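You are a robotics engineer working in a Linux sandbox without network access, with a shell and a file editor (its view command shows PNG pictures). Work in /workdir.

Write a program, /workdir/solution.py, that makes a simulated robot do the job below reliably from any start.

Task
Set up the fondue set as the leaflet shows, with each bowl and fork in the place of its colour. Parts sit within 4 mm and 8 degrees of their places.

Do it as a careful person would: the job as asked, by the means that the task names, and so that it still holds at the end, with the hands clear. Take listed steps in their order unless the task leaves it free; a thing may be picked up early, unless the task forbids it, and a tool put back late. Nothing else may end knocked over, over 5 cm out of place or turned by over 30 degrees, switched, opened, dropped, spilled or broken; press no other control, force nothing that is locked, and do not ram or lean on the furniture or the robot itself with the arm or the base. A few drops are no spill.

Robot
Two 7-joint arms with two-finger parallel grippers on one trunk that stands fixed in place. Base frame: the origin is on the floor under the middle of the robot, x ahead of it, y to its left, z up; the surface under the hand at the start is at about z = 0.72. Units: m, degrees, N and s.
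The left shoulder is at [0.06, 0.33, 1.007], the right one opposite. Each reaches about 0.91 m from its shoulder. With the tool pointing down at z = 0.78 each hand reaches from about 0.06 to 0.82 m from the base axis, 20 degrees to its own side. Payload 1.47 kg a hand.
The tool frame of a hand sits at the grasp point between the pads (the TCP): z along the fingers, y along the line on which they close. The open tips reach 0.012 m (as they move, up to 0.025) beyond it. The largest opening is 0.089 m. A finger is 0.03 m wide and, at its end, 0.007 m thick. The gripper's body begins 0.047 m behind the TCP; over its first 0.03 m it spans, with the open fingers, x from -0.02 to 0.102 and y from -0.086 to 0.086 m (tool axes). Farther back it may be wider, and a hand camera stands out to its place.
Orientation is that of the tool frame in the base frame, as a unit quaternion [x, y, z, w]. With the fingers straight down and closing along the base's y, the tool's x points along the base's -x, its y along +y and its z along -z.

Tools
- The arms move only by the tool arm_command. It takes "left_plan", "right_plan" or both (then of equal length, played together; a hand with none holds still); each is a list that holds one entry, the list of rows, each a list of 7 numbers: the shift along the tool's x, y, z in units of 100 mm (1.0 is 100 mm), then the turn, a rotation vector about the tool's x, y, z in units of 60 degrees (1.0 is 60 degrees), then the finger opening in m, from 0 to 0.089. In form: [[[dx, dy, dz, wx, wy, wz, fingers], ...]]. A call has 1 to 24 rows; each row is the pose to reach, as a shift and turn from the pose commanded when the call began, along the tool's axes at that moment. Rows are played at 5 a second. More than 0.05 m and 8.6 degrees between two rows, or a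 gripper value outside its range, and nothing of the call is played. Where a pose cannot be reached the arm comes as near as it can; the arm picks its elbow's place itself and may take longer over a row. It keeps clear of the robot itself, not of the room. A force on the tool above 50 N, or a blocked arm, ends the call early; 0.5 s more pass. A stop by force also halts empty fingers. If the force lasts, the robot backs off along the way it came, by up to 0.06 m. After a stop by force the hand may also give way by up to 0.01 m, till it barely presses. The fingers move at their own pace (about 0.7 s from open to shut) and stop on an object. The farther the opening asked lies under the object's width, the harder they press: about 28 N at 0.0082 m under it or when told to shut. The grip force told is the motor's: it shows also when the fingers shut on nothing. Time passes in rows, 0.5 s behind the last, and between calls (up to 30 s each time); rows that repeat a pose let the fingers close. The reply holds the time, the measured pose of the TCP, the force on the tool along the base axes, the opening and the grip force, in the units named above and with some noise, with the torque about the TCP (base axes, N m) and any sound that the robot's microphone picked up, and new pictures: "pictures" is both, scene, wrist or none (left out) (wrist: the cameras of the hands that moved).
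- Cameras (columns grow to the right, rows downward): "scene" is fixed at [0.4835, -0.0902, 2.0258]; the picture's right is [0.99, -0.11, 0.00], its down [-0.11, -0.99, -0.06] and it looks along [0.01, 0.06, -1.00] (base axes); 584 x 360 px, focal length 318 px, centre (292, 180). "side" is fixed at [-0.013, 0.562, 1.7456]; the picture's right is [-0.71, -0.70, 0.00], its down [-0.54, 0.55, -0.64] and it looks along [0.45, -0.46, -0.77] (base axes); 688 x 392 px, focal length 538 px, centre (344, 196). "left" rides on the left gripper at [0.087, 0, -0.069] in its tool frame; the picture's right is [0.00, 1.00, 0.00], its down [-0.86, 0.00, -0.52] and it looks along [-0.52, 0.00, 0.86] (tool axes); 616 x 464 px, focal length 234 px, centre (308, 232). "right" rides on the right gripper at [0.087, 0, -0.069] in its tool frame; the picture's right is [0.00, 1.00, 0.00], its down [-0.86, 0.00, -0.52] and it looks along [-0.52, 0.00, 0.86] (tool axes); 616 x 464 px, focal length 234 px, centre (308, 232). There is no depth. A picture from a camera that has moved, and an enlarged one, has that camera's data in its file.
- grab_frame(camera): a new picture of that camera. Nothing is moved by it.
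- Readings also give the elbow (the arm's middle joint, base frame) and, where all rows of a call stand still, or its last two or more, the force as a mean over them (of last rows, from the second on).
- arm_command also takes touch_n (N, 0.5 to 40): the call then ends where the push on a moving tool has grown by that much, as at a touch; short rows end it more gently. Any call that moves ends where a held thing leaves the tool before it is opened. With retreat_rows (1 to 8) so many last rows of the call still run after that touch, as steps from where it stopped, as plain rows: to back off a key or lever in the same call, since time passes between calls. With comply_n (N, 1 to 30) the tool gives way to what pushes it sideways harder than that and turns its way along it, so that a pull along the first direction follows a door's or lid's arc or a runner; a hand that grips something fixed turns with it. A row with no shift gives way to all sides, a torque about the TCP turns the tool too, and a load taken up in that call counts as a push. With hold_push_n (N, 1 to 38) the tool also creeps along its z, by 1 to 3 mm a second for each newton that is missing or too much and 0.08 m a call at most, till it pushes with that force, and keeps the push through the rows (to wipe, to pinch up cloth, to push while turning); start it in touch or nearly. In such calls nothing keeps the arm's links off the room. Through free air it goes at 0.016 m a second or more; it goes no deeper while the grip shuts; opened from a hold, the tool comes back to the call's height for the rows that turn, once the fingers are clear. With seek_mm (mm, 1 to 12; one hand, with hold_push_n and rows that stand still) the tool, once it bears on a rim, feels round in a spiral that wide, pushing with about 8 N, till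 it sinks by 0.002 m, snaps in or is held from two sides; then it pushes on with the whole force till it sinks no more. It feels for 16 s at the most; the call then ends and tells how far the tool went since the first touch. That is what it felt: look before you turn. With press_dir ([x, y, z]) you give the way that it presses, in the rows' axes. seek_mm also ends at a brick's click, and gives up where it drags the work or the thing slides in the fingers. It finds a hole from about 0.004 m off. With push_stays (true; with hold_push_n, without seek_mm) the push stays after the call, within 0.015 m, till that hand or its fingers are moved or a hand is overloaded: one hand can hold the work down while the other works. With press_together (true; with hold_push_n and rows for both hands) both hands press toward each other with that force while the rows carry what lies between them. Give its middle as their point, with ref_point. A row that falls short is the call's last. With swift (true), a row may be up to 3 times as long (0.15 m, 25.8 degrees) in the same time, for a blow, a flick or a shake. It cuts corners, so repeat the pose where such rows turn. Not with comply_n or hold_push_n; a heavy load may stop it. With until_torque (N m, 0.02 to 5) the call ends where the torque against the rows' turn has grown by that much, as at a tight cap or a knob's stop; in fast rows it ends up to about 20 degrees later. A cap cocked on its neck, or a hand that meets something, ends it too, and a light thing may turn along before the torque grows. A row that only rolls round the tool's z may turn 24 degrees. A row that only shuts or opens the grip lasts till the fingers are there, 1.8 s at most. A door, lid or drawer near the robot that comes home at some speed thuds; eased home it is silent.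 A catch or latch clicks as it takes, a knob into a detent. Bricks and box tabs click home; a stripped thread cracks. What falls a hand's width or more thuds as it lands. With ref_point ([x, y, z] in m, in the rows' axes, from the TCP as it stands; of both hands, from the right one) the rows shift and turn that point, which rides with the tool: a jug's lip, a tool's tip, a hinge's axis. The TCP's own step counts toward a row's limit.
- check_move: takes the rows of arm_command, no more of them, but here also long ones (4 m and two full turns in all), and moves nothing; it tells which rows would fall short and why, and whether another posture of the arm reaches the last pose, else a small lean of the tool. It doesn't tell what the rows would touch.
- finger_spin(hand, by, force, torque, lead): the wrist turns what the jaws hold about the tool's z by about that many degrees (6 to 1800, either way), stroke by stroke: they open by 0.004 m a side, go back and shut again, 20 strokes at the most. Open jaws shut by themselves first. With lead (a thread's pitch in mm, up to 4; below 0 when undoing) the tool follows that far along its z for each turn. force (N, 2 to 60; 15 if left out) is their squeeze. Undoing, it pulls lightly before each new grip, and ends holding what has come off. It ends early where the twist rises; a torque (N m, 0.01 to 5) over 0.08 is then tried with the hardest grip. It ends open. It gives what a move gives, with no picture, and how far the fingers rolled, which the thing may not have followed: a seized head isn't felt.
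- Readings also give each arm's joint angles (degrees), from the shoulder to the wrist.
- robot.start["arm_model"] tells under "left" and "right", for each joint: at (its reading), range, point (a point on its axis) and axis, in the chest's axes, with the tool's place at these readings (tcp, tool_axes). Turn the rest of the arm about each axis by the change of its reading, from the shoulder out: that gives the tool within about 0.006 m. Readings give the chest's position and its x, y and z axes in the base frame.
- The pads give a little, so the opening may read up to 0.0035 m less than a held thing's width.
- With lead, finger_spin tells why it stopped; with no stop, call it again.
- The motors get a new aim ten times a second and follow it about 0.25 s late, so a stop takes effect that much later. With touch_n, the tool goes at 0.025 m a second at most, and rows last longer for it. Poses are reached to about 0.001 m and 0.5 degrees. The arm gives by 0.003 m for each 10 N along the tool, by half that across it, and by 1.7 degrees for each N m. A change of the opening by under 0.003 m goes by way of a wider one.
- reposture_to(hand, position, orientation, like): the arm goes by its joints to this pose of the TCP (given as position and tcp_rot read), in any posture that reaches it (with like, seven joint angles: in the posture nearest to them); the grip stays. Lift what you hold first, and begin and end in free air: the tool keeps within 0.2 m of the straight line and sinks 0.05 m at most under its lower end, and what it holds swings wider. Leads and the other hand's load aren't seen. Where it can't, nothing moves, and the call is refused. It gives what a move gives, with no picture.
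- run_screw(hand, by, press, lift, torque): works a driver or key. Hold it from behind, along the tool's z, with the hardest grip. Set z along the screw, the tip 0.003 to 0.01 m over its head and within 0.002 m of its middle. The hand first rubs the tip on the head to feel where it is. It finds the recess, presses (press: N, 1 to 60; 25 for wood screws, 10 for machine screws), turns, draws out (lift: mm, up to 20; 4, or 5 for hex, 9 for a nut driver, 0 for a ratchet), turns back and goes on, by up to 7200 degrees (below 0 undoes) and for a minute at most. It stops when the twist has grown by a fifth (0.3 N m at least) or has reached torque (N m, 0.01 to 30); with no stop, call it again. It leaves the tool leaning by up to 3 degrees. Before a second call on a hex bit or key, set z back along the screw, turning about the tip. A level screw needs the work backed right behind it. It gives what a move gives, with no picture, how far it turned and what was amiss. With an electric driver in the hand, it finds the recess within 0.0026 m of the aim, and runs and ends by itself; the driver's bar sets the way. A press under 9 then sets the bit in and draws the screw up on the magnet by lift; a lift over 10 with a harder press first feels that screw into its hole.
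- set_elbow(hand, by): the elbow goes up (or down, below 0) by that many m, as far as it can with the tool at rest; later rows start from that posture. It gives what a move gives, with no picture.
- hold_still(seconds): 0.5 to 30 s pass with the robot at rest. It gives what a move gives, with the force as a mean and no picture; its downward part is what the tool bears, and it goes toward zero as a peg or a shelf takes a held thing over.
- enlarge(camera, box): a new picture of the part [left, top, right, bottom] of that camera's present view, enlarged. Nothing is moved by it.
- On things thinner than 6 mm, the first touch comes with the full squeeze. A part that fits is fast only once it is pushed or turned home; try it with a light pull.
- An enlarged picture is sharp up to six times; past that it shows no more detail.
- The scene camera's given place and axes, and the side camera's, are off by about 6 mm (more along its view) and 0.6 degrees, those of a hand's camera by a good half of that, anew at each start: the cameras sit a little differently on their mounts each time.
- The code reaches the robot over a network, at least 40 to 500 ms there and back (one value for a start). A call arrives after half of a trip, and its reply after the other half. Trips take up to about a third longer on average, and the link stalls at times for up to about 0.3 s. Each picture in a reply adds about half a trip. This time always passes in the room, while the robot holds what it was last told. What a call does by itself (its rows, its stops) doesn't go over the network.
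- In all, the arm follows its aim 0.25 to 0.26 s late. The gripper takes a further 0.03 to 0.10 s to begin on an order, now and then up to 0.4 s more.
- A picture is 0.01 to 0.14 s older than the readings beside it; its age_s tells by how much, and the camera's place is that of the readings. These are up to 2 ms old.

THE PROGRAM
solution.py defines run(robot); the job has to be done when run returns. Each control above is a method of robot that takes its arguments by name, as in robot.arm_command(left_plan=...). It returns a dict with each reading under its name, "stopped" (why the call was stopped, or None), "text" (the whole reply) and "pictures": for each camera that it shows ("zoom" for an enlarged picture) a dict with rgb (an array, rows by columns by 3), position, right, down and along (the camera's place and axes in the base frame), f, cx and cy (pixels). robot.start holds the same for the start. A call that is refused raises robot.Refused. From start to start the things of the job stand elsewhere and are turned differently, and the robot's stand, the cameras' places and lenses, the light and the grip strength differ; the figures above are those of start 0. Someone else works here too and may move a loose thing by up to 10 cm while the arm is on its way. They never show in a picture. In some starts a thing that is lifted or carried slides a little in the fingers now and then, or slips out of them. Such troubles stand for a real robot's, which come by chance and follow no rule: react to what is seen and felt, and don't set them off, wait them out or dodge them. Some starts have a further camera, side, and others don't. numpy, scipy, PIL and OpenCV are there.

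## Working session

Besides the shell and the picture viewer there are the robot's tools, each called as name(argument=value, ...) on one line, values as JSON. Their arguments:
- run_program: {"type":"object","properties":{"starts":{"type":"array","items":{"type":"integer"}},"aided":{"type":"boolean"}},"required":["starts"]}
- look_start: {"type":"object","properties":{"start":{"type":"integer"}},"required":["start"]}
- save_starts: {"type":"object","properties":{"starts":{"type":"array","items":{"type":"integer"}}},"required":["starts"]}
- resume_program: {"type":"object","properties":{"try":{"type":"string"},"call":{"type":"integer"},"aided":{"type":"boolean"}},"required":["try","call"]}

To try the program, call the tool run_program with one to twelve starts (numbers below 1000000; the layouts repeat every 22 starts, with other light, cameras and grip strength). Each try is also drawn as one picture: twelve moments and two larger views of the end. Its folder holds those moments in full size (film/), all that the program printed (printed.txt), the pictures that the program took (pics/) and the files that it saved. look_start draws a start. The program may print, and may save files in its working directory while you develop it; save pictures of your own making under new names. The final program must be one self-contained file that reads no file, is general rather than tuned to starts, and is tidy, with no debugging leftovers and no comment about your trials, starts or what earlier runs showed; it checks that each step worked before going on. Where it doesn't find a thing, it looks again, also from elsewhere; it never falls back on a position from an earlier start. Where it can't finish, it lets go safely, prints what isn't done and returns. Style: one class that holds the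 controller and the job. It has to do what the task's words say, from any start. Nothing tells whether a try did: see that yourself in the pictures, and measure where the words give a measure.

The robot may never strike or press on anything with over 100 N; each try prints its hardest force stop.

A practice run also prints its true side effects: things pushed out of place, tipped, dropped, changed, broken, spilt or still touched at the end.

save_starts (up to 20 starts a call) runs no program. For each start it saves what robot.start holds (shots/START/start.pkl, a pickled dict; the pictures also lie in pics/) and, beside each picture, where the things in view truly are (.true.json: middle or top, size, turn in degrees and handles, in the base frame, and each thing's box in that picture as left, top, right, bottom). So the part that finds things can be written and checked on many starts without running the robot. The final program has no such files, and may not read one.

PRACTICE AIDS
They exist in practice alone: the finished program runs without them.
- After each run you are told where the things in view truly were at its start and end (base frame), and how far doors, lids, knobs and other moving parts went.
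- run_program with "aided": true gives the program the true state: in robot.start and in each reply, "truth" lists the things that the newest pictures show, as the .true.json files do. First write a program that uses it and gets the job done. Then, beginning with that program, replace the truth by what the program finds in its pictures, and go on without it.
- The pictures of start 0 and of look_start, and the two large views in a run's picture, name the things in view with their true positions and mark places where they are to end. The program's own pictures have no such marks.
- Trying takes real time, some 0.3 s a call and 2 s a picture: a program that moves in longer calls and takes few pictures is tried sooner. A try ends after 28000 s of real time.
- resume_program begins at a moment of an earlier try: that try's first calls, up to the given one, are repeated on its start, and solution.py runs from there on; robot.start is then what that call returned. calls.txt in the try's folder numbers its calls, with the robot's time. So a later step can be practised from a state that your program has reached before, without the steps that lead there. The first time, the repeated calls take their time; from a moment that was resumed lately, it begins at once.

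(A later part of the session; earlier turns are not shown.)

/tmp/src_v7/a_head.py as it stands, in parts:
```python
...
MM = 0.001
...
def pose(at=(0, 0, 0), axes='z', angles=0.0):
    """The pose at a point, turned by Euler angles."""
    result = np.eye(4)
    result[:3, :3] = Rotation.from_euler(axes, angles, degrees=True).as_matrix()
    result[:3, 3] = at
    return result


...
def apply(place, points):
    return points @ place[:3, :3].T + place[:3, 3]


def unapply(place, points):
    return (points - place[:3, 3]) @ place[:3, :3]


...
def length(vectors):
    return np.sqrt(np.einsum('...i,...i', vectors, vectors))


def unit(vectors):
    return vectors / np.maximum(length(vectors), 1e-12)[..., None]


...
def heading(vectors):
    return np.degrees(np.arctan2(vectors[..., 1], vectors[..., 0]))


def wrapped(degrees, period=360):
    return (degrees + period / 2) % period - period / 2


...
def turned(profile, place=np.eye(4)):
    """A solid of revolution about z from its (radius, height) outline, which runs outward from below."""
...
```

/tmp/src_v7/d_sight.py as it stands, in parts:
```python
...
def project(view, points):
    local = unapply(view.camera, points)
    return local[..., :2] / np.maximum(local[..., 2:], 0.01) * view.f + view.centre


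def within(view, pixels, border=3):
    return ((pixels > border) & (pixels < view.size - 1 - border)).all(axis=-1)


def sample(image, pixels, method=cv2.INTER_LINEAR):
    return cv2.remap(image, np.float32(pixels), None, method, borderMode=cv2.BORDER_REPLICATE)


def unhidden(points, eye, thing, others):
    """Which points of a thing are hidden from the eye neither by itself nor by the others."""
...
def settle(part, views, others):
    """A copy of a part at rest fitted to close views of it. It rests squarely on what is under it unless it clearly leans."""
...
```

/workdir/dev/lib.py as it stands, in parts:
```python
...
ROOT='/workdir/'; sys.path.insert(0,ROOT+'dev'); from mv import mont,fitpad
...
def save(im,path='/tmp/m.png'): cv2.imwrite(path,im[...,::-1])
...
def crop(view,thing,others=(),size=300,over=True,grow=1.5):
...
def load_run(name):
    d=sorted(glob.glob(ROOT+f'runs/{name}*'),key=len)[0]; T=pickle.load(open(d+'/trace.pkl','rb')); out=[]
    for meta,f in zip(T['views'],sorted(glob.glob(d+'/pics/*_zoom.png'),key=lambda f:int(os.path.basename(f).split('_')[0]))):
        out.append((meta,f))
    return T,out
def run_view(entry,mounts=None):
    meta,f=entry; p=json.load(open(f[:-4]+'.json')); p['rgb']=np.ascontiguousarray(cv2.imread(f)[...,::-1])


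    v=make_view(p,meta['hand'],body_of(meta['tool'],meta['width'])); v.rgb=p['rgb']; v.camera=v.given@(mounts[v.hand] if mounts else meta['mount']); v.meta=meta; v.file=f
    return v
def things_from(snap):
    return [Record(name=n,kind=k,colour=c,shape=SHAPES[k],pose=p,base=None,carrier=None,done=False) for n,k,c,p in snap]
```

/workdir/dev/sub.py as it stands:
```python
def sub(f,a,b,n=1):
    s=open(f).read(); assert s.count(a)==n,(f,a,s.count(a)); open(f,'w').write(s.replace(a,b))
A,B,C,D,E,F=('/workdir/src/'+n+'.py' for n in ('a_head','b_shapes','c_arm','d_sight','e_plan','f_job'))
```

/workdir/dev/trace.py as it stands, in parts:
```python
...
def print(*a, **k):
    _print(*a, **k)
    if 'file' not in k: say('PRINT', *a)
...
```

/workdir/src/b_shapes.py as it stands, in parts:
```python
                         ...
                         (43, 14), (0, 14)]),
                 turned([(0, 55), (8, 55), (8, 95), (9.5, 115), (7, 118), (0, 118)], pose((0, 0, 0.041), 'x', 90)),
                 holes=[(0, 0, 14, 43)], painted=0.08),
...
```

```bash
cd /workdir && cat src/e_plan.py; cat dev/trace.py
```

```text
# ---------------------------------------------------------------- planning

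ROOM = 0.014    # how much wider than a part the fingers open around it
HOVER = 0.025   # how high over its seat a part is measured before it is set in
BALL = unit(np.array([way for way in itertools.product((-1, 0, 1), repeat=3) if any(way)], float))


def grasp_at(place, width, contact, cost):
    """A way to hold a part: the tool's pose in the part's axes, and the middle of the pads' touch in the tool's."""
    return Record(place=place, width=width, opening=min(width + ROOM, WIDEST), contact=contact, cost=cost)


@functools.lru_cache(maxsize=None)
def grasps_of_kind(name, lying):
    """The ways to hold a kind of part, but for the swing about its axis. A short one that lies is also held end to end."""
    grasps, span = [], np.ptp(SHAPES[name].skin[:, 2])
    options = [option for option in KINDS[name].grips if lying or not option.lying]
    for option, lean in itertools.product(options, range(-170, 181, 10)):
        pad = np.stack(np.meshgrid(np.linspace(-0.5, 0.5, 34) * PAD_WIDTH, 0, fingertip(option.width) - np.arange(31) * MM),
                       -1).reshape(-1, 3)
        leaned = apply(tool_pose([0, 0, 0, 0, lean, 0]), pad)
        rise = option.low - leaned[:, 2].min() if abs(lean) <= 90 else option.high - leaned[:, 2].max()
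        touching = (leaned[:, 2] + rise < option.high) & (leaned[:, 2] + rise > max(option.low, 0))
        hidden = 38 < lean < 65 and SHAPES[name].slender
        for side in (1, -1) if option.radius else (0,):
            place = tool_pose([-leaned[touching, 0].mean(), side * option.radius, rise, 0, lean, 0])
            grasps.append(grasp_at(place, option.width, pad[touching].mean(axis=0), option.cost + 0.7 * hidden))
    if lying and SHAPES[name].slender and span < WIDEST - 0.01:
        for side, across in itertools.product((1, -1), (0, -0.013, 0.013)):
            contact = np.array([across, 0, fingertip(span) - 0.005])
            grasps.append(grasp_at(pose(span / 2 * UP, 'x', 90 * side) @ pose(-contact), span, contact, 1 + 50 * abs(across)))
    return grasps


def grasps_of(part):
    """The ways to hold a part as it stands or lies."""
    grasps, up = [], part.pose[2, :3]
    swings = np.array([pose(angles=heading(up) + swing) for swing in range(0, 360, 10)])
    floor = skin_at(part)[:, 2].min() + 0.5 * MM if up[2] < 0.9 else 0
    for grasp in grasps_of_kind(part.kind, abs(up[2]) < 0.7):
        for place in swings @ grasp.place:
            slant, steep = up @ place[:3, 1], -up @ place[:3, 2]
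            if abs(slant) < 0.4 and steep > 0.3:
                unseen = max(0, -15 * place[:2, 0] @ part.shape.middle[:2])
                sunk = max(0, floor - apply(part.pose @ place, fingers(round(grasp.width / MM))[1])[:, 2].min())
                grasps.append(grasp_at(shifted(place, up * sunk), grasp.width, grasp.contact,
                                       grasp.cost + 2 * (1 - steep) + 8 * slant ** 2 + unseen))
    return grasps


def twisted(grasp, degrees):
    """The tool's pose in the part's axes if the part has turned between the pads."""
    return grasp.place @ pose(grasp.contact, 'y', degrees) @ pose(-grasp.contact)


def way_in(tool):
    """The most nearly upward direction in which open fingers come off what is between them."""
    return unit(UP - tool[2, 1] * tool[:3, 1])


def arm_skin(shoulder, tools, opening, load=np.zeros((0, 3))):
    """Points on the hand, wrist and forearm, and on the load, for each of the tool's poses."""
    skin = np.vstack([fingers(round(opening / MM))[1], PALM_SKIN, load])
    posture = arm_posture(shoulder, tools)
    joints = [posture.wrist + part * (posture.elbow - posture.wrist) for part in (0, 0.25, 0.5)]
    joints.append(tools[:, :3, 3] - WRIST[1] * tools[:, :3, 2])
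    return np.concatenate([skin @ tools[:, :3, :3].transpose(0, 2, 1) + tools[:, None, :3, 3]]
                          + [joint[:, None] + 0.06 * BALL for joint in joints], axis=1)


def free_room(points, things, limit):
    """The least distance from the points to the table and the things, up to the limit."""
    columns = np.ascontiguousarray(points.reshape(-1, 3).T)
    low, high = columns.min(axis=1, initial=np.inf), columns.max(axis=1, initial=-np.inf)
    limit = min(limit, low[2] - TABLE)
    for thing, solid in ((thing, solid) for thing in things for solid in thing.shape.solids):
        place = thing.pose @ solid.place
        centre, half = place[:3, 3], np.abs(place[:3, :3]) @ solid.half + max(limit, 0)
        if (centre - half < high).all() and (centre + half > low).all():
            near = columns
            for axis in (2, 0, 1):
                near = near.compress(np.abs(near[axis] - centre[axis]) < half[axis], axis=1)
            limit = distance_to(solid, unapply(place, near.T)).min(initial=limit)
    return limit


def crowding(shoulder, tool, opening, things):
    """The cost of coming down on a part with the tool, by how close the hand comes to the things."""
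    heights = np.array([0, 0.012, 0.025, 0.045, 0.07, 0.1])
    points = arm_skin(shoulder, shifted(np.tile(tool, (6, 1, 1)), heights[:, None] * way_in(tool)), opening)
    tips = points[0, :len(fingers(round(opening / MM))[1])]
    tips[:, 2] = np.maximum(tips[:, 2], tips[:, 2].min() + 7 * MM)
    tight = free_room(tips, things, 0.006)
    wide = free_room(points[:, len(tips):], things, 0.015) if tight > 0.002 else 0
    tight = free_room(points[1:, :len(tips)], things, tight) if wide > 0.003 else 0
    return ((0.006 - tight) / 0.003) ** 2 + ((0.015 - wide) / 0.009) ** 2 if tight > 0.002 else np.inf


def effort(shoulder, tools, rise):
    """The strain of working at each of the tool's poses and at a height above it."""
    costs = [strain(arm_posture(shoulder, shifted(tools, UP * height))) for height in (-0.005, rise)]
    return np.maximum(*costs) + 0.6 * (1 + tools[:, 2, 2])


def best_move(part, goals, shoulders, others, spoilt, limit=np.inf, held=None):
    """The cheapest hand, grasp and goal by which the part goes to one of the goals in a single move.

    The first of the shoulders' hands is preferred, and tool poses that went wrong earlier are avoided."""
    grasps = [held] if held else grasps_of(part)
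    places = np.array([grasp.place for grasp in grasps]).reshape(-1, 4, 4)
    rise = 2 * HOVER + max(goals[0].depth, KINDS[part.kind].depth if part.base else 0)
    best, known = None, {}

    def surcharge(hand, tool, opening, obstacles):
        key = hand, opening, len(obstacles), (np.round(tool * 500) + 0.0).tobytes()
        if key not in known:
            known[key] = crowding(shoulders[hand], tool, opening, obstacles) + sum(
                3 for earlier in spoilt if length(earlier[:3, 3] - tool[:3, 3]) < 0.02
                and length(turn_of(between(earlier, tool))) < 25)
        return known[key]

    for rank, (hand, shoulder) in enumerate(shoulders.items() if grasps else ()):
        picks = part.pose @ places
        puts = np.array([goal.pose for goal in goals])[:, None] @ places
        costs = (effort(shoulder, puts.reshape(-1, 4, 4), rise).reshape(len(goals), -1)
                 + (0 if held else effort(shoulder, picks, rise)) + [grasp.cost for grasp in grasps]
                 + angle(picks[:, :3, 0], puts[..., :3, 0]) / 400 + 0.3 * rank)
        for goal, index in zip(*np.unravel_index(np.argsort(costs, axis=None), costs.shape)):
            cost, opening = costs[goal, index], grasps[index].opening
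            if cost >= 0.85 * limit - 0.05:
                break
            cost += 0 if held else surcharge(hand, picks[index], opening, others + [part])
            if cost < limit:
                cost += surcharge(hand, puts[goal, index], opening, others)
            if cost < limit:
                best, limit = Record(hand=hand, grasp=grasps[index], goal=goals[goal], cost=cost), cost
    return best


def path_through(shoulder, corners, step):
    """Tool poses along corners given as coordinates whose swing is counted from the arm's own direction."""
    pieces = [np.linspace(start, end, 1 + int(max(1, np.ceil(length((end - start)[:3]) / step),
                                                  np.ceil((length((end - start)[3:]) + 200 * length((end - start)[:2]))
                                                          / (200 * step)))))[1:]
              for start, end in zip(corners[:-1], corners[1:])]
    coordinates = np.vstack(pieces)
    coordinates[:, 3] += heading(coordinates[:, :3] - shoulder)
    return tool_pose(coordinates)


def clear_path(shoulder, start, end, opening, load, things, step):
    """A short and low way between two poses of the tool on which the arm and its load touch nothing.

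    Only near an end that is tight may the way be as tight. The narrower it is, the shorter are its steps."""
    ends = np.array([coordinates_of(start), coordinates_of(end)])
    ends[:, 3] = wrapped(ends[:, 3] - heading(ends[:, :3] - shoulder))
    inward = np.c_[unit((shoulder - ends[:, :3]) * [1, 1, 0]), np.zeros((2, 3))]
    routes = [ends]
    for height, pull, drawn in itertools.product(np.arange(0.78, 1.13, 0.025), (0, 0.04, 0.1, -0.06), (0, 0.1, 0.2, -0.1)):
        tops = ends + pull * inward
        tops[:, 2] = np.maximum(ends[:, 2], height)
        middle = tops.mean(axis=0) + drawn * inward.mean(axis=0)
        for lean in (middle[4], middle[4] / 2 + 7, 0):
            routes.append(np.array([ends[0], tops[0], np.r_[middle[:4], lean, middle[5]], tops[1], ends[1]]))
    routes.sort(key=lambda route: length(np.diff(route[:, :3], axis=0)).sum() + np.abs(np.diff(route[:, 4])).sum() / 900)
    end_skins = arm_skin(shoulder, np.array([start, end]), opening, load)
    end_rooms = np.array([free_room(skin, things, 0.02) for skin in end_skins])
    for margin, spare in ((0.015, 0.0), (0.008, 0.1), (0.004, 0.2)):
        for route in routes:
            tools = path_through(shoulder, route, 0.012)
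            if np.isfinite(strain(arm_posture(shoulder, tools), spare)).all():
                skins = arm_skin(shoulder, tools, opening, load)
                needs = (end_rooms - 1.5 * MM + 0.2 * length(skins[:, None, ::20] - end_skins[:, ::20]).mean(axis=2)).min(axis=1)
                if free_room(skins[needs >= margin], things, margin) >= margin and all(
                        free_room(skin, things, need) >= need for skin, need in zip(skins, needs) if need < margin):
                    return path_through(shoulder, route, min(step, 2.5 * margin))
    return None


def resting(thing, tilt, turn, height):
    """The pose in which a thing, tilted and turned, rests at a height with its coloured part over the origin."""
    place = pose(axes='xz', angles=(tilt, turn))
    return shifted(place, np.r_[-apply(place, thing.shape.coat)[:, :2].mean(axis=0),
                                height - apply(place, thing.shape.skin)[:, 2].min()])


def stances_of(thing):
    """The ways in which a thing can stand on the table or the tray. The leaflet faces the robot."""
    if thing.kind not in KINDS:
        return [resting(thing, 0, turn, TABLE) for turn in (range(-45, 45, 2) if thing.kind == 'leaflet' else range(0, 360, 4))]
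    return [resting(thing, 0, turn, TABLE + (0.016 if thing.kind == 'ring' else 0.004))
            for turn in range(0, KINDS[thing.kind].period or 1, 10)]


def falls_of(part):
    """The ways in which a part may rest after a fall: on the table, on the board or on the stand."""
    if part.shape.slender:
        turns = [(0, 0)] + [(90, turn) for turn in range(0, 360, 6)]
    else:
        turns = [(tilt, turn) for tilt in ((0, 20) if part.kind == 'ring' else range(0, 181, 30))
                 for turn in np.linspace(0, 360, 1 + int(15 * np.sin(np.radians(tilt))), endpoint=False)]
    return [resting(part, tilt, turn, TABLE + height) for tilt, turn in turns for height in (0.003, 0.024, 0.085)]


def misplacement(part, place):
    """How far (m) a part is from a pose, and by how many degrees it is tilted and spun."""
    change, period = between(place, part.pose), KINDS[part.kind].period
    on_axis = part.shape.middle * UP
    return (length(apply(change, on_axis) - on_axis), angle(change[:3, 2], UP),
            abs(wrapped(heading(change[:3, 0]), period)) if period else 0)


# ======== development trace (not part of the final program)
import pickle, time, traceback
_log = open('log.txt', 'w'); _views = []; _state = Record(truth=[], calls=0, job=None, t0=time.time())
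def say(*a): print(f"[{_state.calls} {_state.job.reading.get('time_s', 0):.0f}s]", *a, file=_log, flush=True)
_NAMES = {'cup': 'candle cup', 'tea light': 'tea light', 'ring': 'pot ring', 'pot': 'fondue pot', 'lid': 'fondue lid', 'leg': 'stand leg', 'board': 'fondue board'}
def true_of(t):
    n = _NAMES.get(t.kind, f'{t.colour} dip bowl' if t.kind == 'bowl' else f'{t.colour} fondue fork')
    c = [x for x in _state.truth if x['name'] == n]
    return min(c, key=lambda x: length(np.array(x['centre']) - apply(t.pose, t.shape.middle))) if c and t.pose is not None else None
def versus(t):
    if t.pose is None: return 'lost'
    x = true_of(t); s = f"{apply(t.pose, t.shape.middle).round(4)} tilt {angle(t.pose[:3, 2], UP):.1f} yaw {heading(t.pose[:3, 0]):.1f}"
    if x: s += f" | err {((apply(t.pose, t.shape.middle) - x['centre']) / MM).round(1)} true tilt {x['tilt']} yaw {x['yaw']}"
    return s
class Proxy:
    def __init__(s, r): s._r = r
    def __getattr__(s, n):
        f = getattr(s._r, n)
        if n in ('start', 'Refused'): return f
        def g(**k):
            _state.calls += 1
            try: r = f(**k)
            except s._r.Refused as e: say('REFUSED', n, e); raise
            if r.get('truth') is not None and r.get('pictures'): _state.truth = r['truth']
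            if n == 'arm_command':
                h = 'right' if 'right_plan' in k else 'left'; J = _state.job; T0 = J.tool(h); row = k[h + '_plan'][0][-1]
                want = T0 @ nudge(np.r_[np.array(row[:3]) * 0.1, np.radians(row[3:6]) * 60]); old = J.reading; J.reading = r; T = J.tool(h); J.reading = old
                q = np.array(r[h + '_joint angles']); nat = arm_posture(J.shoulders[h], T[None]).joints[0]
                say(f"   {h[0]} n{len(k[h + '_plan'][0])} {'T%g' % k['touch_n'] if 'touch_n' in k else ''}{'SEEK' if 'seek_mm' in k else ''} at {coordinates_of(T)[:3].round(4)} {coordinates_of(T)[3:].round(1)} miss {((T[:3, 3] - want[:3, 3]) / MM).round(1)} {length(turn_of(between(T, want))):.1f} w {r[h + '_width'] / MM:.1f} F {r[h + '_ft_force']} el {length(np.array(r[h + '_elbow']) - arm_posture(J.shoulders[h], T[None]).elbow[0]) / MM:.0f}",
                    ('STOP ' + str(r['stopped'])) if r['stopped'] else '', *[f'{a}={b}' for a, b in r.items() if 'sound' in a or 'heard' in a], q.round().tolist() if r['stopped'] and 'touch' not in r['stopped'] else '')
                if not r['stopped'] and 'seek_mm' not in k and length(T[:3, 3] - want[:3, 3]) > 0.008: say('SHORT', r['text'][:300].replace(chr(10), ' '), q.round().tolist())
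            elif n == 'set_elbow':
                h = k['hand']; J = _state.job; T0 = J.tool(h); old = J.reading; J.reading = r; T = J.tool(h); J.reading = old; nat = arm_posture(J.shoulders[h], T[None]).elbow[0]
                say('   set_elbow', round(k['by'], 3), r['stopped'], f"el {length(old[h + '_elbow'] - nat) / MM:.0f} -> {length(r[h + '_elbow'] - nat) / MM:.0f} tool moved {length(T[:3, 3] - T0[:3, 3]) / MM:.1f}")
            elif n != 'enlarge': say('  ', n, r['stopped'])
            return r
        return g
def wrap(name, after=None, before=None):
    f = getattr(FondueSetter, name)
    def g(self, *a, **k):
        if before: before(self, *a, **k)
        r = f(self, *a, **k)
        if after: after(self, r, *a, **k)
        return r
    setattr(FondueSetter, name, g)
def snapshot(J): return [(t.name, t.kind, t.colour, None if t.pose is None else t.pose.copy()) for t in J.things]
def after_view(J, v, hand, *pts):
    v.call = _state.calls
    _views.append(dict(call=_state.calls, hand=hand, mount=J.mounts[hand].copy(), tool=v.body.pose, width=J.reading[hand + '_width'], before=snapshot(J), truth=_state.truth, fits=[], held=J.load.part.name if J.load else None))
wrap('view', after_view)
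_accept = FondueSetter.accept
def accept(J, t, found, least=SURE):
    p0 = t.pose; r = _accept(J, t, found, least)
    moved = '' if p0 is None else ((apply(found.pose, t.shape.middle) - apply(p0, t.shape.middle)) / MM).round(1)
    say('accept', t.name, 'OK' if r else 'FAILED', f'{found.sure:.2f} moved {moved}', versus(found))
    if _views: _views[-1]['fits'].append((t.name, found.pose if p0 is None else p0, found.pose, found.sure, [i for i, x in enumerate(J.things) if x is t][0]))
    return r
FondueSetter.accept = accept
wrap('note_seat', lambda J, r, t: say('seat', t.name, t.base and t.base.name, t.done) if t.base else None)
wrap('spot_standing', lambda J, r, t, *a, **k: None if r else say('spot_standing', t.name, r))
wrap('spot_anyhow', lambda J, r, t, *a, **k: say('spot_anyhow', t.name, r, f'cpu {time.process_time():.0f}'))
wrap('plan', lambda J, m, p, *a, **k: say('PLAN', p.name, m.hand, f"lean {coordinates_of(m.grasp.place)[4]:.0f} width {m.grasp.width / MM:.0f} cost {m.cost:.2f} to {(m.goal.base.name, m.goal.seat, m.goal.spin) if m.goal.base else m.goal.pose[:3, 3].round(3)} cpu {time.process_time():.0f}"))
wrap('set_in', lambda J, r, seated, d: say('set_in', r, f'left {(J.tool(J.load.hand)[2, 3] - seated[2, 3]) / MM:.1f}'))
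wrap('survey', lambda J, r: say('mounts', [np.r_[m[:3, 3] / MM, turn_of(m)].round(2) for m in J.mounts.values()], f'cpu {time.process_time():.0f}'))
wrap('measure_spin', lambda J, r, f: say('SPIN', f.name, versus(f)))
wrap('set_up', lambda J, r, p: say('DONE', p.name))
_print = print
def print(*a, **k):
    _print(*a, **k)
    if 'file' not in k: say('PRINT', *a)
def run(robot):
    J = _state.job = FondueSetter(Proxy(robot))
    try: J.work(); verdict(J)
    except Exception: say(traceback.format_exc()); _print(traceback.format_exc()[-600:])
    finally:
        pickle.dump(dict(views=_views, end=snapshot(J), mounts=J.mounts), open('trace.pkl', 'wb')); say(f'real {time.time() - _state.t0:.0f}s cpu {time.process_time():.0f}s')
def verdict(J):
    _state.calls += 1; T = J.robot._r.grab_frame(camera='scene').get('truth')
    if not T: return
    say('TRUTH', T)
```

```bash
cd /workdir && cat dev/acc.py; ls runs | tail -30; ls runs/022_start212
```

```text
# true end offsets (board frame) in aided runs
import glob,re,sys,numpy as np
rows=[]
for f in sorted(f for r in sys.argv[1:] for f in glob.glob(f'/workdir/runs/{r}_*/log.txt')):
    t=open(f).read()
    m=re.search(r'TRUTH (.*)',t)
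    if not m or 'is set up' not in t: continue
    T={x['name']:x for x in eval(m[1])}; b=T['fondue board']; a=np.radians(b['yaw']); R=np.array([[np.cos(a),-np.sin(a)],[np.sin(a),np.cos(a)]])
    loc=lambda n:(np.array(T[n]['centre'][:2])-b['centre'][:2])@R*1000+[0,20] if n in T else np.full(2,np.nan)
    p=loc('fondue pot'); d=np.radians(T['fondue pot']['yaw']-b['yaw']); p=p+31.5*np.array([-np.sin(d),np.cos(d)])
    ring,lid=loc('pot ring'),loc('fondue lid')
    rows.append([np.hypot(*v) for v in (ring,p,lid,p-ring,lid-p,loc('fondue pot')+[0,31.5])]+[abs((np.degrees(d)+180)%360-180)])
R=np.array(rows); print(len(R))
for n,c in zip('ring pot lid pot-ring lid-pot potbox potyaw'.split(),R.T): print(n,np.nanmedian(c).round(1),np.sort(c[~np.isnan(c)])[-6:].round(1))
020_start123
020_start126
020_start127
020_start129
020_start130
020_start131
021_start200
021_start201
021_start202
021_start203
021_start204
021_start205
021_start206
021_start207
021_start208
021_start209
021_start210
021_start211
022_start212
022_start213
022_start214
022_start215
022_start216
022_start217
022_start218
022_start219
022_start220
022_start221
022_start227
022_start228
calls.txt
film
film.png
log.txt
pics
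printed.txt
solution.py
trace.pkl
```

```bash
cd /workdir && export OMP_NUM_THREADS=1; python dev/acc.py 018 020 2>&1 | tail -60
```

```text
21
ring 0.8 [1.  1.  1.1 1.3 1.3 1.4]
pot 1.4 [1.5 1.6 1.7 1.7 1.7 2.1]
lid 1.6 [2.2 2.3 2.3 2.4 2.7 3. ]
pot-ring 1.0 [1.3 1.4 1.5 1.5 1.5 1.9]
lid-pot 1.3 [1.7 1.8 1.8 1.8 2.1 2.1]
potbox 1.2 [1.5 1.6 1.8 2.8 3.5 4.1]
potyaw 2.0 [3. 3. 4. 4. 4. 5.]
```

```bash
cd /workdir && for d in runs/020_*; do echo $d; awk '/PLAN pot/{p=1} p&&/accept (pot|board)/{print} /DONE pot/{p=0}' $d/log.txt | sed 's/\[[ 0-9.-]*\] tilt/tilt/' | cut -c1-150; done | head -80
```

```text
runs/020_start110
[344 890s] accept pot OK 0.74 moved [-0.1 -0.5  1.5] tilt 0.0 yaw 2.3 | err [-0.1 -0.8  1.4] true tilt 0 yaw 0.0
[350 905s] accept pot OK 0.74 moved [-2.6 -3.1  0.8] tilt 0.7 yaw -4.3 | err [-0.8 -2.1  2.4] true tilt 0 yaw -6.0
[350 905s] accept board OK 0.76 moved [-0.9 -0.7  0. ] tilt 0.0 yaw -0.9 | err [-0.2 -1.6  0. ] true tilt 0 yaw -1.0
[352 908s] accept pot OK 0.80 moved [-0.1 -0.   0.2] tilt 0.4 yaw -1.3 | err [-1.2 -1.4  1.7] true tilt 0 yaw -3.0
[352 908s] accept board OK 0.78 moved [0.1 0.3 0. ] tilt 0.0 yaw -0.9 | err [-0.1 -1.4  0. ] true tilt 0 yaw -1.0
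[359 920s] accept pot OK 0.72 moved [-0.4 -0.5 -0.1] tilt 0.0 yaw -1.1 | err [-0.5 -1.2  0.9] true tilt 0 yaw -2.0
runs/020_start111
runs/020_start113
[349 933s] accept pot OK 0.69 moved [ 0.1 -0.3  0.9] tilt 0.2 yaw -146.5 | err [-0.4  0.5  0.4] true tilt 0 yaw -145.0
[355 949s] accept pot OK 0.68 moved [ 0.1 -0.4  0.9] tilt 0.7 yaw -90.8 | err [-1.8  0.3  0.8] true tilt 1 yaw -88.0
[355 949s] accept board OK 0.55 moved [ 0.2 -1.1 -0. ] tilt 0.0 yaw -89.9 | err [ 0.4 -0.2  0. ] true tilt 0 yaw -90.0
[362 961s] accept pot OK 0.69 moved [-0.5 -1.  -0.2] tilt 0.3 yaw -87.2 | err [-0.7 -0.3  0.8] true tilt 0 yaw -87.0
runs/020_start114
[410 1036s] accept pot OK 0.70 moved [ 0.6 -0.4 -0.3] tilt 0.1 yaw 5.7 | err [ 0.7 -1.   0.1] true tilt 0 yaw 4.0
[418 1060s] accept pot OK 0.63 moved [0.5 0.8 0.3] tilt 0.4 yaw -96.0 | err [-1.1 -0.3  0.9] true tilt 0 yaw -98.0
[418 1060s] accept board OK 0.52 moved [-0.3  2.1  0. ] tilt 0.0 yaw -95.4 | err [0.6 1.3 0. ] true tilt 0 yaw -95.0
[426 1073s] accept pot OK 0.61 moved [-0.6  0.   0. ] tilt 0.3 yaw -96.9 | err [-1.5  0.1  1. ] true tilt 0 yaw -98.0
runs/020_start118
[379 976s] accept pot OK 0.71 moved [-0.4  0.7 -0.8] tilt 0.1 yaw -161.6 | err [-1.1  1.1  0.1] true tilt 0 yaw -163.0
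[387 1001s] accept pot OK 0.78 moved [0.6 0.  0.5] tilt 0.7 yaw 4.6 | err [ 0.1 -1.1  0.8] true tilt 0 yaw 2.0
[387 1001s] accept board OK 0.62 moved [-0.6 -1.3  0. ] tilt 0.0 yaw 3.2 | err [-0.4 -1.1  0. ] true tilt 0 yaw 4.0
[394 1012s] accept pot OK 0.77 moved [0.3 1.  0. ] tilt 0.1 yaw 1.8 | err [ 0.5 -0.4  1. ] true tilt 0 yaw 0.0
runs/020_start119
[353 837s] accept pot OK 0.76 moved [ 0.3 -0.9  1. ] tilt 0.1 yaw 1.4 | err [ 0.5 -0.8  1.5] true tilt 0 yaw 1.0
[359 852s] accept pot OK 0.72 moved [ 1.3  0.  -0.3] tilt 0.8 yaw 13.1 | err [ 0.6 -1.2  1.9] true tilt 1 yaw 11.0
[359 852s] accept board OK 0.81 moved [-0.6 -0.8  0. ] tilt 0.0 yaw 11.3 | err [-0.3 -0.6 -0. ] true tilt 0 yaw 11.0
[366 862s] accept pot OK 0.73 moved [-0.7 -0.   0.1] tilt 0.0 yaw 10.5 | err [ 0.1 -0.9  1.1] true tilt 0 yaw 9.0
runs/020_start123
[378 987s] accept pot OK 0.71 moved [-0.2 -1.2  0. ] tilt 0.1 yaw -89.8 | err [ 0.3 -1.2  0.5] true tilt 0 yaw -93.0
[385 1006s] accept pot OK 0.75 moved [ 0.1 -0.7  1. ] tilt 0.3 yaw -93.6 | err [0.7 0.9 1.4] true tilt 1 yaw -96.0
[385 1006s] accept board OK 0.80 moved [-0.1 -0.   0. ] tilt 0.0 yaw -93.7 | err [-0.4 -0.4 -0. ] true tilt 0 yaw -94.0
[392 1018s] accept pot OK 0.69 moved [-0.1 -0.2  0.2] tilt 0.2 yaw -94.0 | err [-0.1 -0.4  1.2] true tilt 0 yaw -96.0
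runs/020_start126
[400 989s] accept pot OK 0.75 moved [0.5 0.5 0.5] tilt 0.2 yaw 176.7 | err [0.8 1.2 1.3] true tilt 0 yaw 176.0
[407 1010s] accept pot OK 0.74 moved [ 0.6 -1.1  0. ] tilt 1.0 yaw 93.5 | err [ 1.2 -1.1  1.9] true tilt 1 yaw 93.0
[407 1010s] accept board OK 0.77 moved [-0.2 -0.1  0. ] tilt 0.0 yaw 94.7 | err [ 0.4 -0.3  0. ] true tilt 0 yaw 95.0
[414 1022s] accept pot OK 0.75 moved [-0.1  1.9  0. ] tilt 0.0 yaw 96.5 | err [1.2 1.1 1. ] true tilt 0 yaw 95.0
runs/020_start127
[359 898s] accept pot OK 0.73 moved [ 0.2 -1.2  1.6] tilt 0.2 yaw -54.4 | err [ 0.2 -1.1  0.9] true tilt 0 yaw -54.0
[366 918s] accept pot OK 0.81 moved [ 0.2 -2.2 -2.4] tilt 1.7 yaw -93.2 | err [-0.9 -0.9  1.8] true tilt 1 yaw -92.0
[366 918s] accept board OK 0.78 moved [0.3 0.3 0. ] tilt 0.0 yaw -93.8 | err [ 0.4 -0.1  0. ] true tilt 0 yaw -94.0
[373 929s] accept pot OK 0.78 moved [ 0.8 -0.2 -0. ] tilt 0.1 yaw -93.0 | err [ 0.2 -0.9  1. ] true tilt 0 yaw -92.0
runs/020_start129
[350 964s] accept pot OK 0.83 moved [-0.8  1.1  0.1] tilt 11.2 yaw 177.4 | err [-0.7 -0.1  1.8] true tilt 11 yaw 179.0
[365 1013s] accept pot OK 0.74 moved  tilt 8.6 yaw -173.6 | err [ 1.2 -1.4  0.7] true tilt 8 yaw -173.0
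[370 1024s] accept pot OK 0.73 moved [-1.   0.4 -0.2] tilt 9.0 yaw -169.0 | err [ 0.2 -1.   0.6] true tilt 8 yaw -173.0
[377 1045s] accept pot OK 0.70 moved [0.2 0.  0.4] tilt 0.9 yaw -87.9 | err [-0.   0.6  1. ] true tilt 1 yaw -90.0
[377 1045s] accept board OK 0.82 moved [-0.3  0.1  0. ] tilt 0.0 yaw -87.6 | err [ 0.6 -0.4  0. ] true tilt 0 yaw -88.0
[384 1058s] accept pot OK 0.74 moved [-0.6 -0.4  0.1] tilt 0.2 yaw -87.4 | err [ 0.2 -0.5  1.1] true tilt 0 yaw -90.0
runs/020_start130
[351 927s] accept pot OK 0.77 moved [0.2 0.1 2. ] tilt 0.1 yaw -3.8 | err [-0.1  0.4  1.1] true tilt 0 yaw -1.0
[358 947s] accept pot OK 0.74 moved [-1.6 -3.2 -0.2] tilt 1.0 yaw -94.2 | err [0.8 0.5 1.8] true tilt 0 yaw -91.0
[358 947s] accept board OK 0.80 moved [-0.1  0.   0. ] tilt 0.0 yaw -96.2 | err [-0.  -0.1  0. ] true tilt 0 yaw -97.0
[365 960s] accept pot OK 0.72 moved [-0.  -0.9 -0.2] tilt 0.1 yaw -94.8 | err [ 0.3 -0.1  0.8] true tilt 0 yaw -93.0
runs/020_start131
[364 859s] accept pot OK 0.71 moved [ 0.1 -0.9  2. ] tilt 0.1 yaw -27.9 | err [-0.1 -0.7  0.2] true tilt 0 yaw -27.0
[371 877s] accept pot OK 0.73 moved [-1.3  0.1 -0.4] tilt 0.5 yaw -95.1 | err [-0.8  0.3  1.5] true tilt 1 yaw -92.0
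[371 877s] accept board OK 0.77 moved [-0.2 -0.2  0. ] tilt 0.0 yaw -93.7 | err [-0.6 -0.6  0. ] true tilt 0 yaw -94.0
[378 888s] accept pot OK 0.80 moved [ 0.2 -1.   0.1] tilt 0.2 yaw -90.7 | err [-0.  -1.2  1.1] true tilt 0 yaw -91.0
```

```bash
cd /workdir && cat dev/lib.py | head -80; cat dev/vv.py
```

```text
import pickle,sys,time,json,glob,os
ROOT='/workdir/'; sys.path.insert(0,ROOT+'dev'); from mv import mont,fitpad
for f in ('a_head','b_shapes','c_arm','d_sight','e_plan','f_job'): exec(compile(open(ROOT+f'src/{f}.py').read(),f,'exec'))
def body_of(tool,width):
    solids,skin=fingers(int(round(width/MM)))
    return Record(pose=tool,shape=Record(solids=solids))
def load_views(path):
    out={}
    for p in pickle.load(open(path,'rb')):
        v=make_view(p,p['hand'],body_of(camera_pose(p)@np.linalg.inv(p['mount']),p['width'])); v.rgb=p['rgb']; v.name=p['name']; out[p['name']]=v
    return out
def draw(view,things,scale=2,colour=(0,255,255)):
    im=cv2.resize(np.ascontiguousarray(view.rgb),None,fx=scale,fy=scale,interpolation=cv2.INTER_CUBIC)
    for t in things:
        if t.pose is None: continue
        d=length(t.pose[:3,3]-view.camera[:3,3])/view.f
        P,_=outline(t,view.camera[:3,3],max(4*d,0.002),[view.body]+[o for o in things if o.pose is not None])
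        for u in project(view,P):
            if np.abs(u).max()<3000: cv2.circle(im,tuple(int(x) for x in ((u+0.5)*scale-0.5)*16),16,colour,-1,cv2.LINE_AA,4)
    return im
def truth(s):
    out={}
    for ss in (s,s+22):
      for f in sorted(glob.glob(ROOT+f'shots/{ss}/pics/*.true.json')):
        for t in json.load(open(f))['things']: out[(t['name'],tuple(np.round(t['centre'],2)))]=t
    return list(out.values())
def save(im,path='/tmp/m.png'): cv2.imwrite(path,im[...,::-1])
def rectify(view,frame,xs,ys,scale=3,grid=10):
    """frame plane z=0; x range xs, y range ys (mm); picture right = +x, up = +y"""
    X,Y=np.meshgrid(np.arange(xs[0],xs[1],1/scale),np.arange(ys[1],ys[0],-1/scale))
    im=sample(view.rgb,project(view,apply(frame,np.stack([X,Y,0*X],-1)*MM)),cv2.INTER_CUBIC)
    return im
def gridon(im,xs,ys,scale,grid=10,label=2):
    im=np.ascontiguousarray(im,np.uint8); o=im.copy()
    for x in range(int(np.ceil(xs[0]/grid))*grid,xs[1],grid):
        u=int(round((x-xs[0])*scale)); cv2.line(o,(u,0),(u,im.shape[0]),(0,255,255),1)
        if x%(grid*label)==0: cv2.putText(im,str(x),(u+1,12),0,0.4,(255,255,0),1); cv2.putText(o,str(x),(u+1,12),0,0.4,(255,255,0),1)
    for y in range(int(np.ceil(ys[0]/grid))*grid,ys[1],grid):
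        v=int(round((ys[1]-y)*scale)); cv2.line(o,(0,v),(im.shape[1],v),(0,255,255),1)
        if y%(grid*label)==0: cv2.putText(im,str(y),(1,v-2),0,0.4,(255,255,0),1); cv2.putText(o,str(y),(1,v-2),0,0.4,(255,255,0),1)
    return cv2.addWeighted(im,0.75,o,0.25,0)
def calibrated(s):
    V=load_views(ROOT+f'runs/010_start{s}/views.pkl'); mounts,bp=pickle.load(open(ROOT+f'dev/cal{s}.pkl','rb'))
    for v in V.values(): v.camera=v.given@mounts[v.hand]
    return V,bp
def crop(view,thing,others=(),size=300,over=True,grow=1.5):
    c=project(view,apply(thing.pose,thing.shape.middle)); d=length(apply(thing.pose,thing.shape.middle)-view.camera[:3,3])
    r=grow*thing.shape.reach*view.f/d; k=size/2/r
    M=np.array([[k,0,size/2-k*c[0]],[0,k,size/2-k*c[1]]])
    im=cv2.warpAffine(np.ascontiguousarray(view.rgb),M,(size,size),flags=cv2.INTER_CUBIC)
    if over:
        P,_=outline(thing,view.camera[:3,3],max(7/k*d/view.f,0.0005),[view.body,*others])
        for u in project(view,P): cv2.circle(im,tuple(int(x) for x in (M@np.r_[u,1])*16),12,(0,255,255),-1,cv2.LINE_AA,4)
    return im
def load_run(name):
    d=sorted(glob.glob(ROOT+f'runs/{name}*'),key=len)[0]; T=pickle.load(open(d+'/trace.pkl','rb')); out=[]
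    for meta,f in zip(T['views'],sorted(glob.glob(d+'/pics/*_zoom.png'),key=lambda f:int(os.path.basename(f).split('_')[0]))):
        out.append((meta,f))
    return T,out
def run_view(entry,mounts=None):
    meta,f=entry; p=json.load(open(f[:-4]+'.json')); p['rgb']=np.ascontiguousarray(cv2.imread(f)[...,::-1])


    v=make_view(p,meta['hand'],body_of(meta['tool'],meta['width'])); v.rgb=p['rgb']; v.camera=v.given@(mounts[v.hand] if mounts else meta['mount']); v.meta=meta; v.file=f
    return v
def things_from(snap):
    return [Record(name=n,kind=k,colour=c,shape=SHAPES[k],pose=p,base=None,carrier=None,done=False) for n,k,c,p in snap]
# usage: vv.py [-p|-b] [-s scale] start:call ...   (run number from env R) -- views with the fitted outlines
exec(open('/workdir/dev/lib.py').read())
A=sys.argv[1:]; scale=1
if '-s' in A: i=A.index('-s'); scale=float(A[i+1]); del A[i:i+2]
ims=[]
for a in [a for a in A if not a.startswith('-')]:
    s,c=a.split(':'); T,E=load_run(f"{os.environ['R']}_start{s}"); e=min(E,key=lambda e:abs(e[0]['call']-int(c))); v=run_view(e); th=things_from(e[0]['before'])
    for f in e[0]['fits']: th[f[4]].pose=f[2]
    im=v.rgb.copy() if '-p' in A else draw(v,th,scale=1)
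    cv2.putText(im,f"{s}:{e[0]['call']}",(5,24),0,0.8,(255,255,0),2); ims.append(im)
    if '-b' in A: ims.append(np.uint8(255*(v.rgb/255.)**0.7))
n=2 if len(ims)<=4 else 3 if len(ims)<=9 else 4
while len(ims)%n: ims.append(0*ims[0])
save(cv2.resize(np.vstack([np.hstack(ims[i:i+n]) for i in range(0,len(ims),n)]),None,fx=scale,fy=scale,interpolation=cv2.INTER_AREA))
```

```bash
cd /workdir && export OMP_NUM_THREADS=1 && cat > dev/handle.py <<'EOF'
# the pot's handle at its true yaw in the last close views of the pot
exec(open('/workdir/dev/lib.py').read())
ims=[]
for name in sys.argv[1:]:
    T,E=load_run(name)
    idx=[i for i,e in enumerate(E) if any(f[0]=='pot' for f in e[0]['fits'])]
    i=idx[-1]; f=[f for f in E[i][0]['fits'] if f[0]=='pot'][-1]
    tr=[x for x in E[i][0]['truth'] if x['name']=='fondue pot'][0]
    pot=things_from([('pot','pot','red',f[2])])[0]
    print(name,tr, heading(pot.pose[:3,0]))
    pot.pose=pot.pose@pose(angles=tr['yaw']-heading(pot.pose[:3,0]))
    for e in E[i-1:i+1]:
        v=run_view(e); ims.append(crop(v,pot,size=450,grow=1.1))
save(np.vstack([np.hstack(ims[i:i+4]) for i in range(0,len(ims),4)]))
EOF
python dev/handle.py 020_start118 020_start129 020_start123 020_start130
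```

```text
020_start118 {'name': 'fondue pot', 'centre': [0.592, -0.162, 0.831], 'size': [0.11, 0.173, 0.06], 'yaw': 0.0, 'tilt': 0, 'foot_top_z': [0.801, 0.861]} 1.7736629839973854
020_start129 {'name': 'fondue pot', 'centre': [0.479, -0.03, 0.831], 'size': [0.11, 0.173, 0.06], 'yaw': -90.0, 'tilt': 0, 'foot_top_z': [0.801, 0.861]} -90.52586794199011
020_start123 {'name': 'fondue pot', 'centre': [0.588, -0.117, 0.831], 'size': [0.11, 0.173, 0.06], 'yaw': -96.0, 'tilt': 0, 'foot_top_z': [0.801, 0.861]} -94.00950279519967
020_start130 {'name': 'fondue pot', 'centre': [0.501, -0.015, 0.831], 'size': [0.11, 0.173, 0.06], 'yaw': -93.0, 'tilt': 0, 'foot_top_z': [0.801, 0.861]} -94.7822359439858
```

View /tmp/m.png

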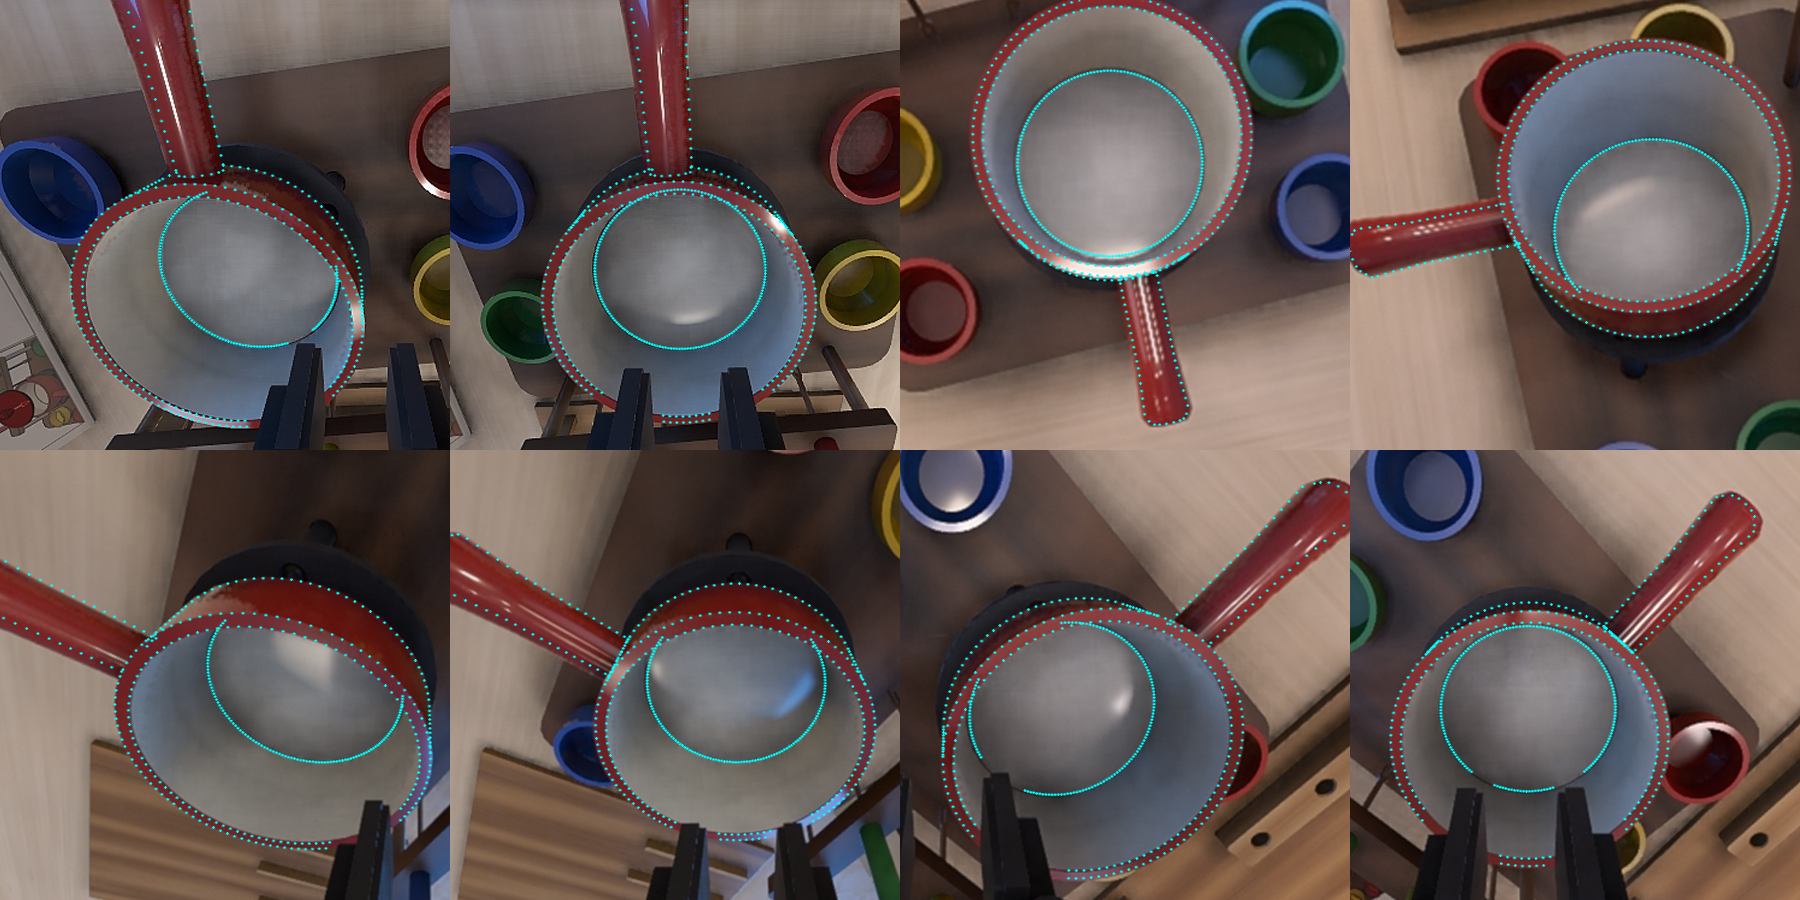

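```bash
cd /workdir && export OMP_NUM_THREADS=1 && cat > dev/handle2.py <<'EOF'
exec(open('/workdir/dev/lib.py').read())
from scipy.optimize import minimize
cases=[]
for d in sorted(glob.glob(ROOT+'runs/020_*')+glob.glob(ROOT+'runs/018_*')):
    name=os.path.basename(d); T,E=load_run(name)
    for i,e in enumerate(E):
        fs=[f for f in e[0]['fits'] if f[0]=='pot' and f[3]>0.55]
        tr=[x for x in e[0]['truth'] if x['name']=='fondue pot']
        if not fs or not tr or e[0]['held'] or e[0]['call']<250 or tr[0]['tilt']>1: continue
        pot=things_from([('pot','pot','red',fs[-1][2])])[0]
        pot.pose=pot.pose@pose(angles=tr[0]['yaw']-heading(pot.pose[:3,0]))
        vs=[run_view(x) for x in E[i-1:i+1]]
        for v in vs: del v.rgb
        cases.append((name,pot,vs))
print(len(cases))
# measure, for points along the handle, the offset of both contours from the modelled axis
rows=[]
for name,pot,vs in cases:
    for v in vs:
        eye=unapply(pot.pose,v.camera[:3,3])
        for s in (62,70,80,90,100,108):
            c=np.array([0,-s*MM,0.041]); n=unit(np.cross(eye-c,[0,1,0]))
            ts=np.arange(-16,16,0.1)*MM
            P=apply(pot.pose,c+ts[:,None]*n); px=project(v,P)
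            if not within(v,px).all(): continue
            if not unhidden(P[[20,160,300]]+0.012*unit(v.camera[:3,3]-P[160]),v.camera[:3,3],pot,[v.body]).all(): continue
            g=np.hypot(*(length(sample(sl,px[None]))[0] for sl in v.slopes))
            red=sample(np.float32(v.paints['red']),px[None])[0]
            a=40+np.argmax(g[40:115]); b=205+np.argmax(g[205:290])
            if red[:max(a-15,1)].mean()>0.3 or red[b+15:].mean()>0.3: continue
            rows.append((s,n[0],n[2],(ts[a]+ts[b])/2/MM,(ts[b]-ts[a])/2/MM))
R=np.array(rows)
for s in np.unique(R[:,0]):
    r=R[R[:,0]==s]; A=r[:,1:3]; w=np.ones(len(r))
    for _ in range(10):
        x=np.linalg.lstsq(A*w[:,None],r[:,3]*w,rcond=None)[0]; w=1/np.sqrt(1+(r[:,3]-A@x)**2)
    print(s,len(r),'dx,dz',x.round(2),'res',np.median(np.abs(r[:,3]-A@x)).round(2),'radius',np.percentile(r[:,4],[25,50,75]).round(1))
EOF
python dev/handle2.py
```

```text
40
62.0 54 dx,dz [-0.09  3.66] res 0.49 radius [8.1 8.8 9. ]
70.0 56 dx,dz [-0.02  3.78] res 0.44 radius [8.6 8.9 9. ]
80.0 55 dx,dz [-0.14  3.58] res 0.53 radius [8.2 9.  9.2]
90.0 60 dx,dz [-0.1   3.73] res 0.48 radius [9.1 9.2 9.4]
100.0 63 dx,dz [-0.28  3.46] res 0.62 radius [ 8.9  9.9 10.1]
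108.0 60 dx,dz [-0.44  3.07] res 0.52 radius [ 9.6 10.3 10.6]
```

```bash
cd /workdir && export OMP_NUM_THREADS=1 && cat > /tmp/ev.py <<'EOF'
exec(open('/workdir/dev/lib.py').read())
errs=[]
for d in sorted(glob.glob(ROOT+'runs/020_*')+glob.glob(ROOT+'runs/018_*')):
    name=os.path.basename(d); T,E=load_run(name)
    for i,e in enumerate(E):
        fs=[f for f in e[0]['fits'] if f[0]=='pot' and f[3]>0.55]
        tr=[x for x in e[0]['truth'] if x['name']=='fondue pot']
        if not fs or not tr or e[0]['held'] or e[0]['call']<250 or tr[0]['tilt']>1: continue
        th=things_from(e[0]['before']); pot=[t for t in th if t.name=='pot'][0]
        if pot.pose is None: continue
        vs=[run_view(x) for x in E[i-1:i+1]]
        pot.base=pot if pot.pose[2,3]>0.79 else None
        f=settle(pot,vs,[t for t in th if t.pose is not None and t is not pot])
        errs.append((wrapped(heading(f.pose[:3,0])-tr[0]['yaw']),f.sure,wrapped(heading(fs[-1][2][:3,0])-tr[0]['yaw']),fs[-1][3]))
R=np.array(errs); print(len(R),'new rms %.2f max %.2f sure %.2f | old rms %.2f max %.2f sure %.2f'%(R[:,0].std(),abs(R[:,0]).max(),R[:,1].mean(),R[:,2].std(),abs(R[:,2]).max(),R[:,3].mean()))
EOF
python - <<'EOF'
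exec(open('/workdir/dev/sub.py').read())
sub(B,"turned([(0, 55), (8, 55), (8, 95), (9.5, 115), (7, 118), (0, 118)], pose((0, 0, 0.041), 'x', 90))","turned([(0, 55), (9, 55), (9, 88), (10.5, 114), (8, 118), (0, 118)], pose((0, 0, 0.0446), 'x', 90))")
EOF
python /tmp/ev.py
```

```text
40 new rms 0.32 max 0.70 sure 0.79 | old rms 1.67 max 3.24 sure 0.74
```

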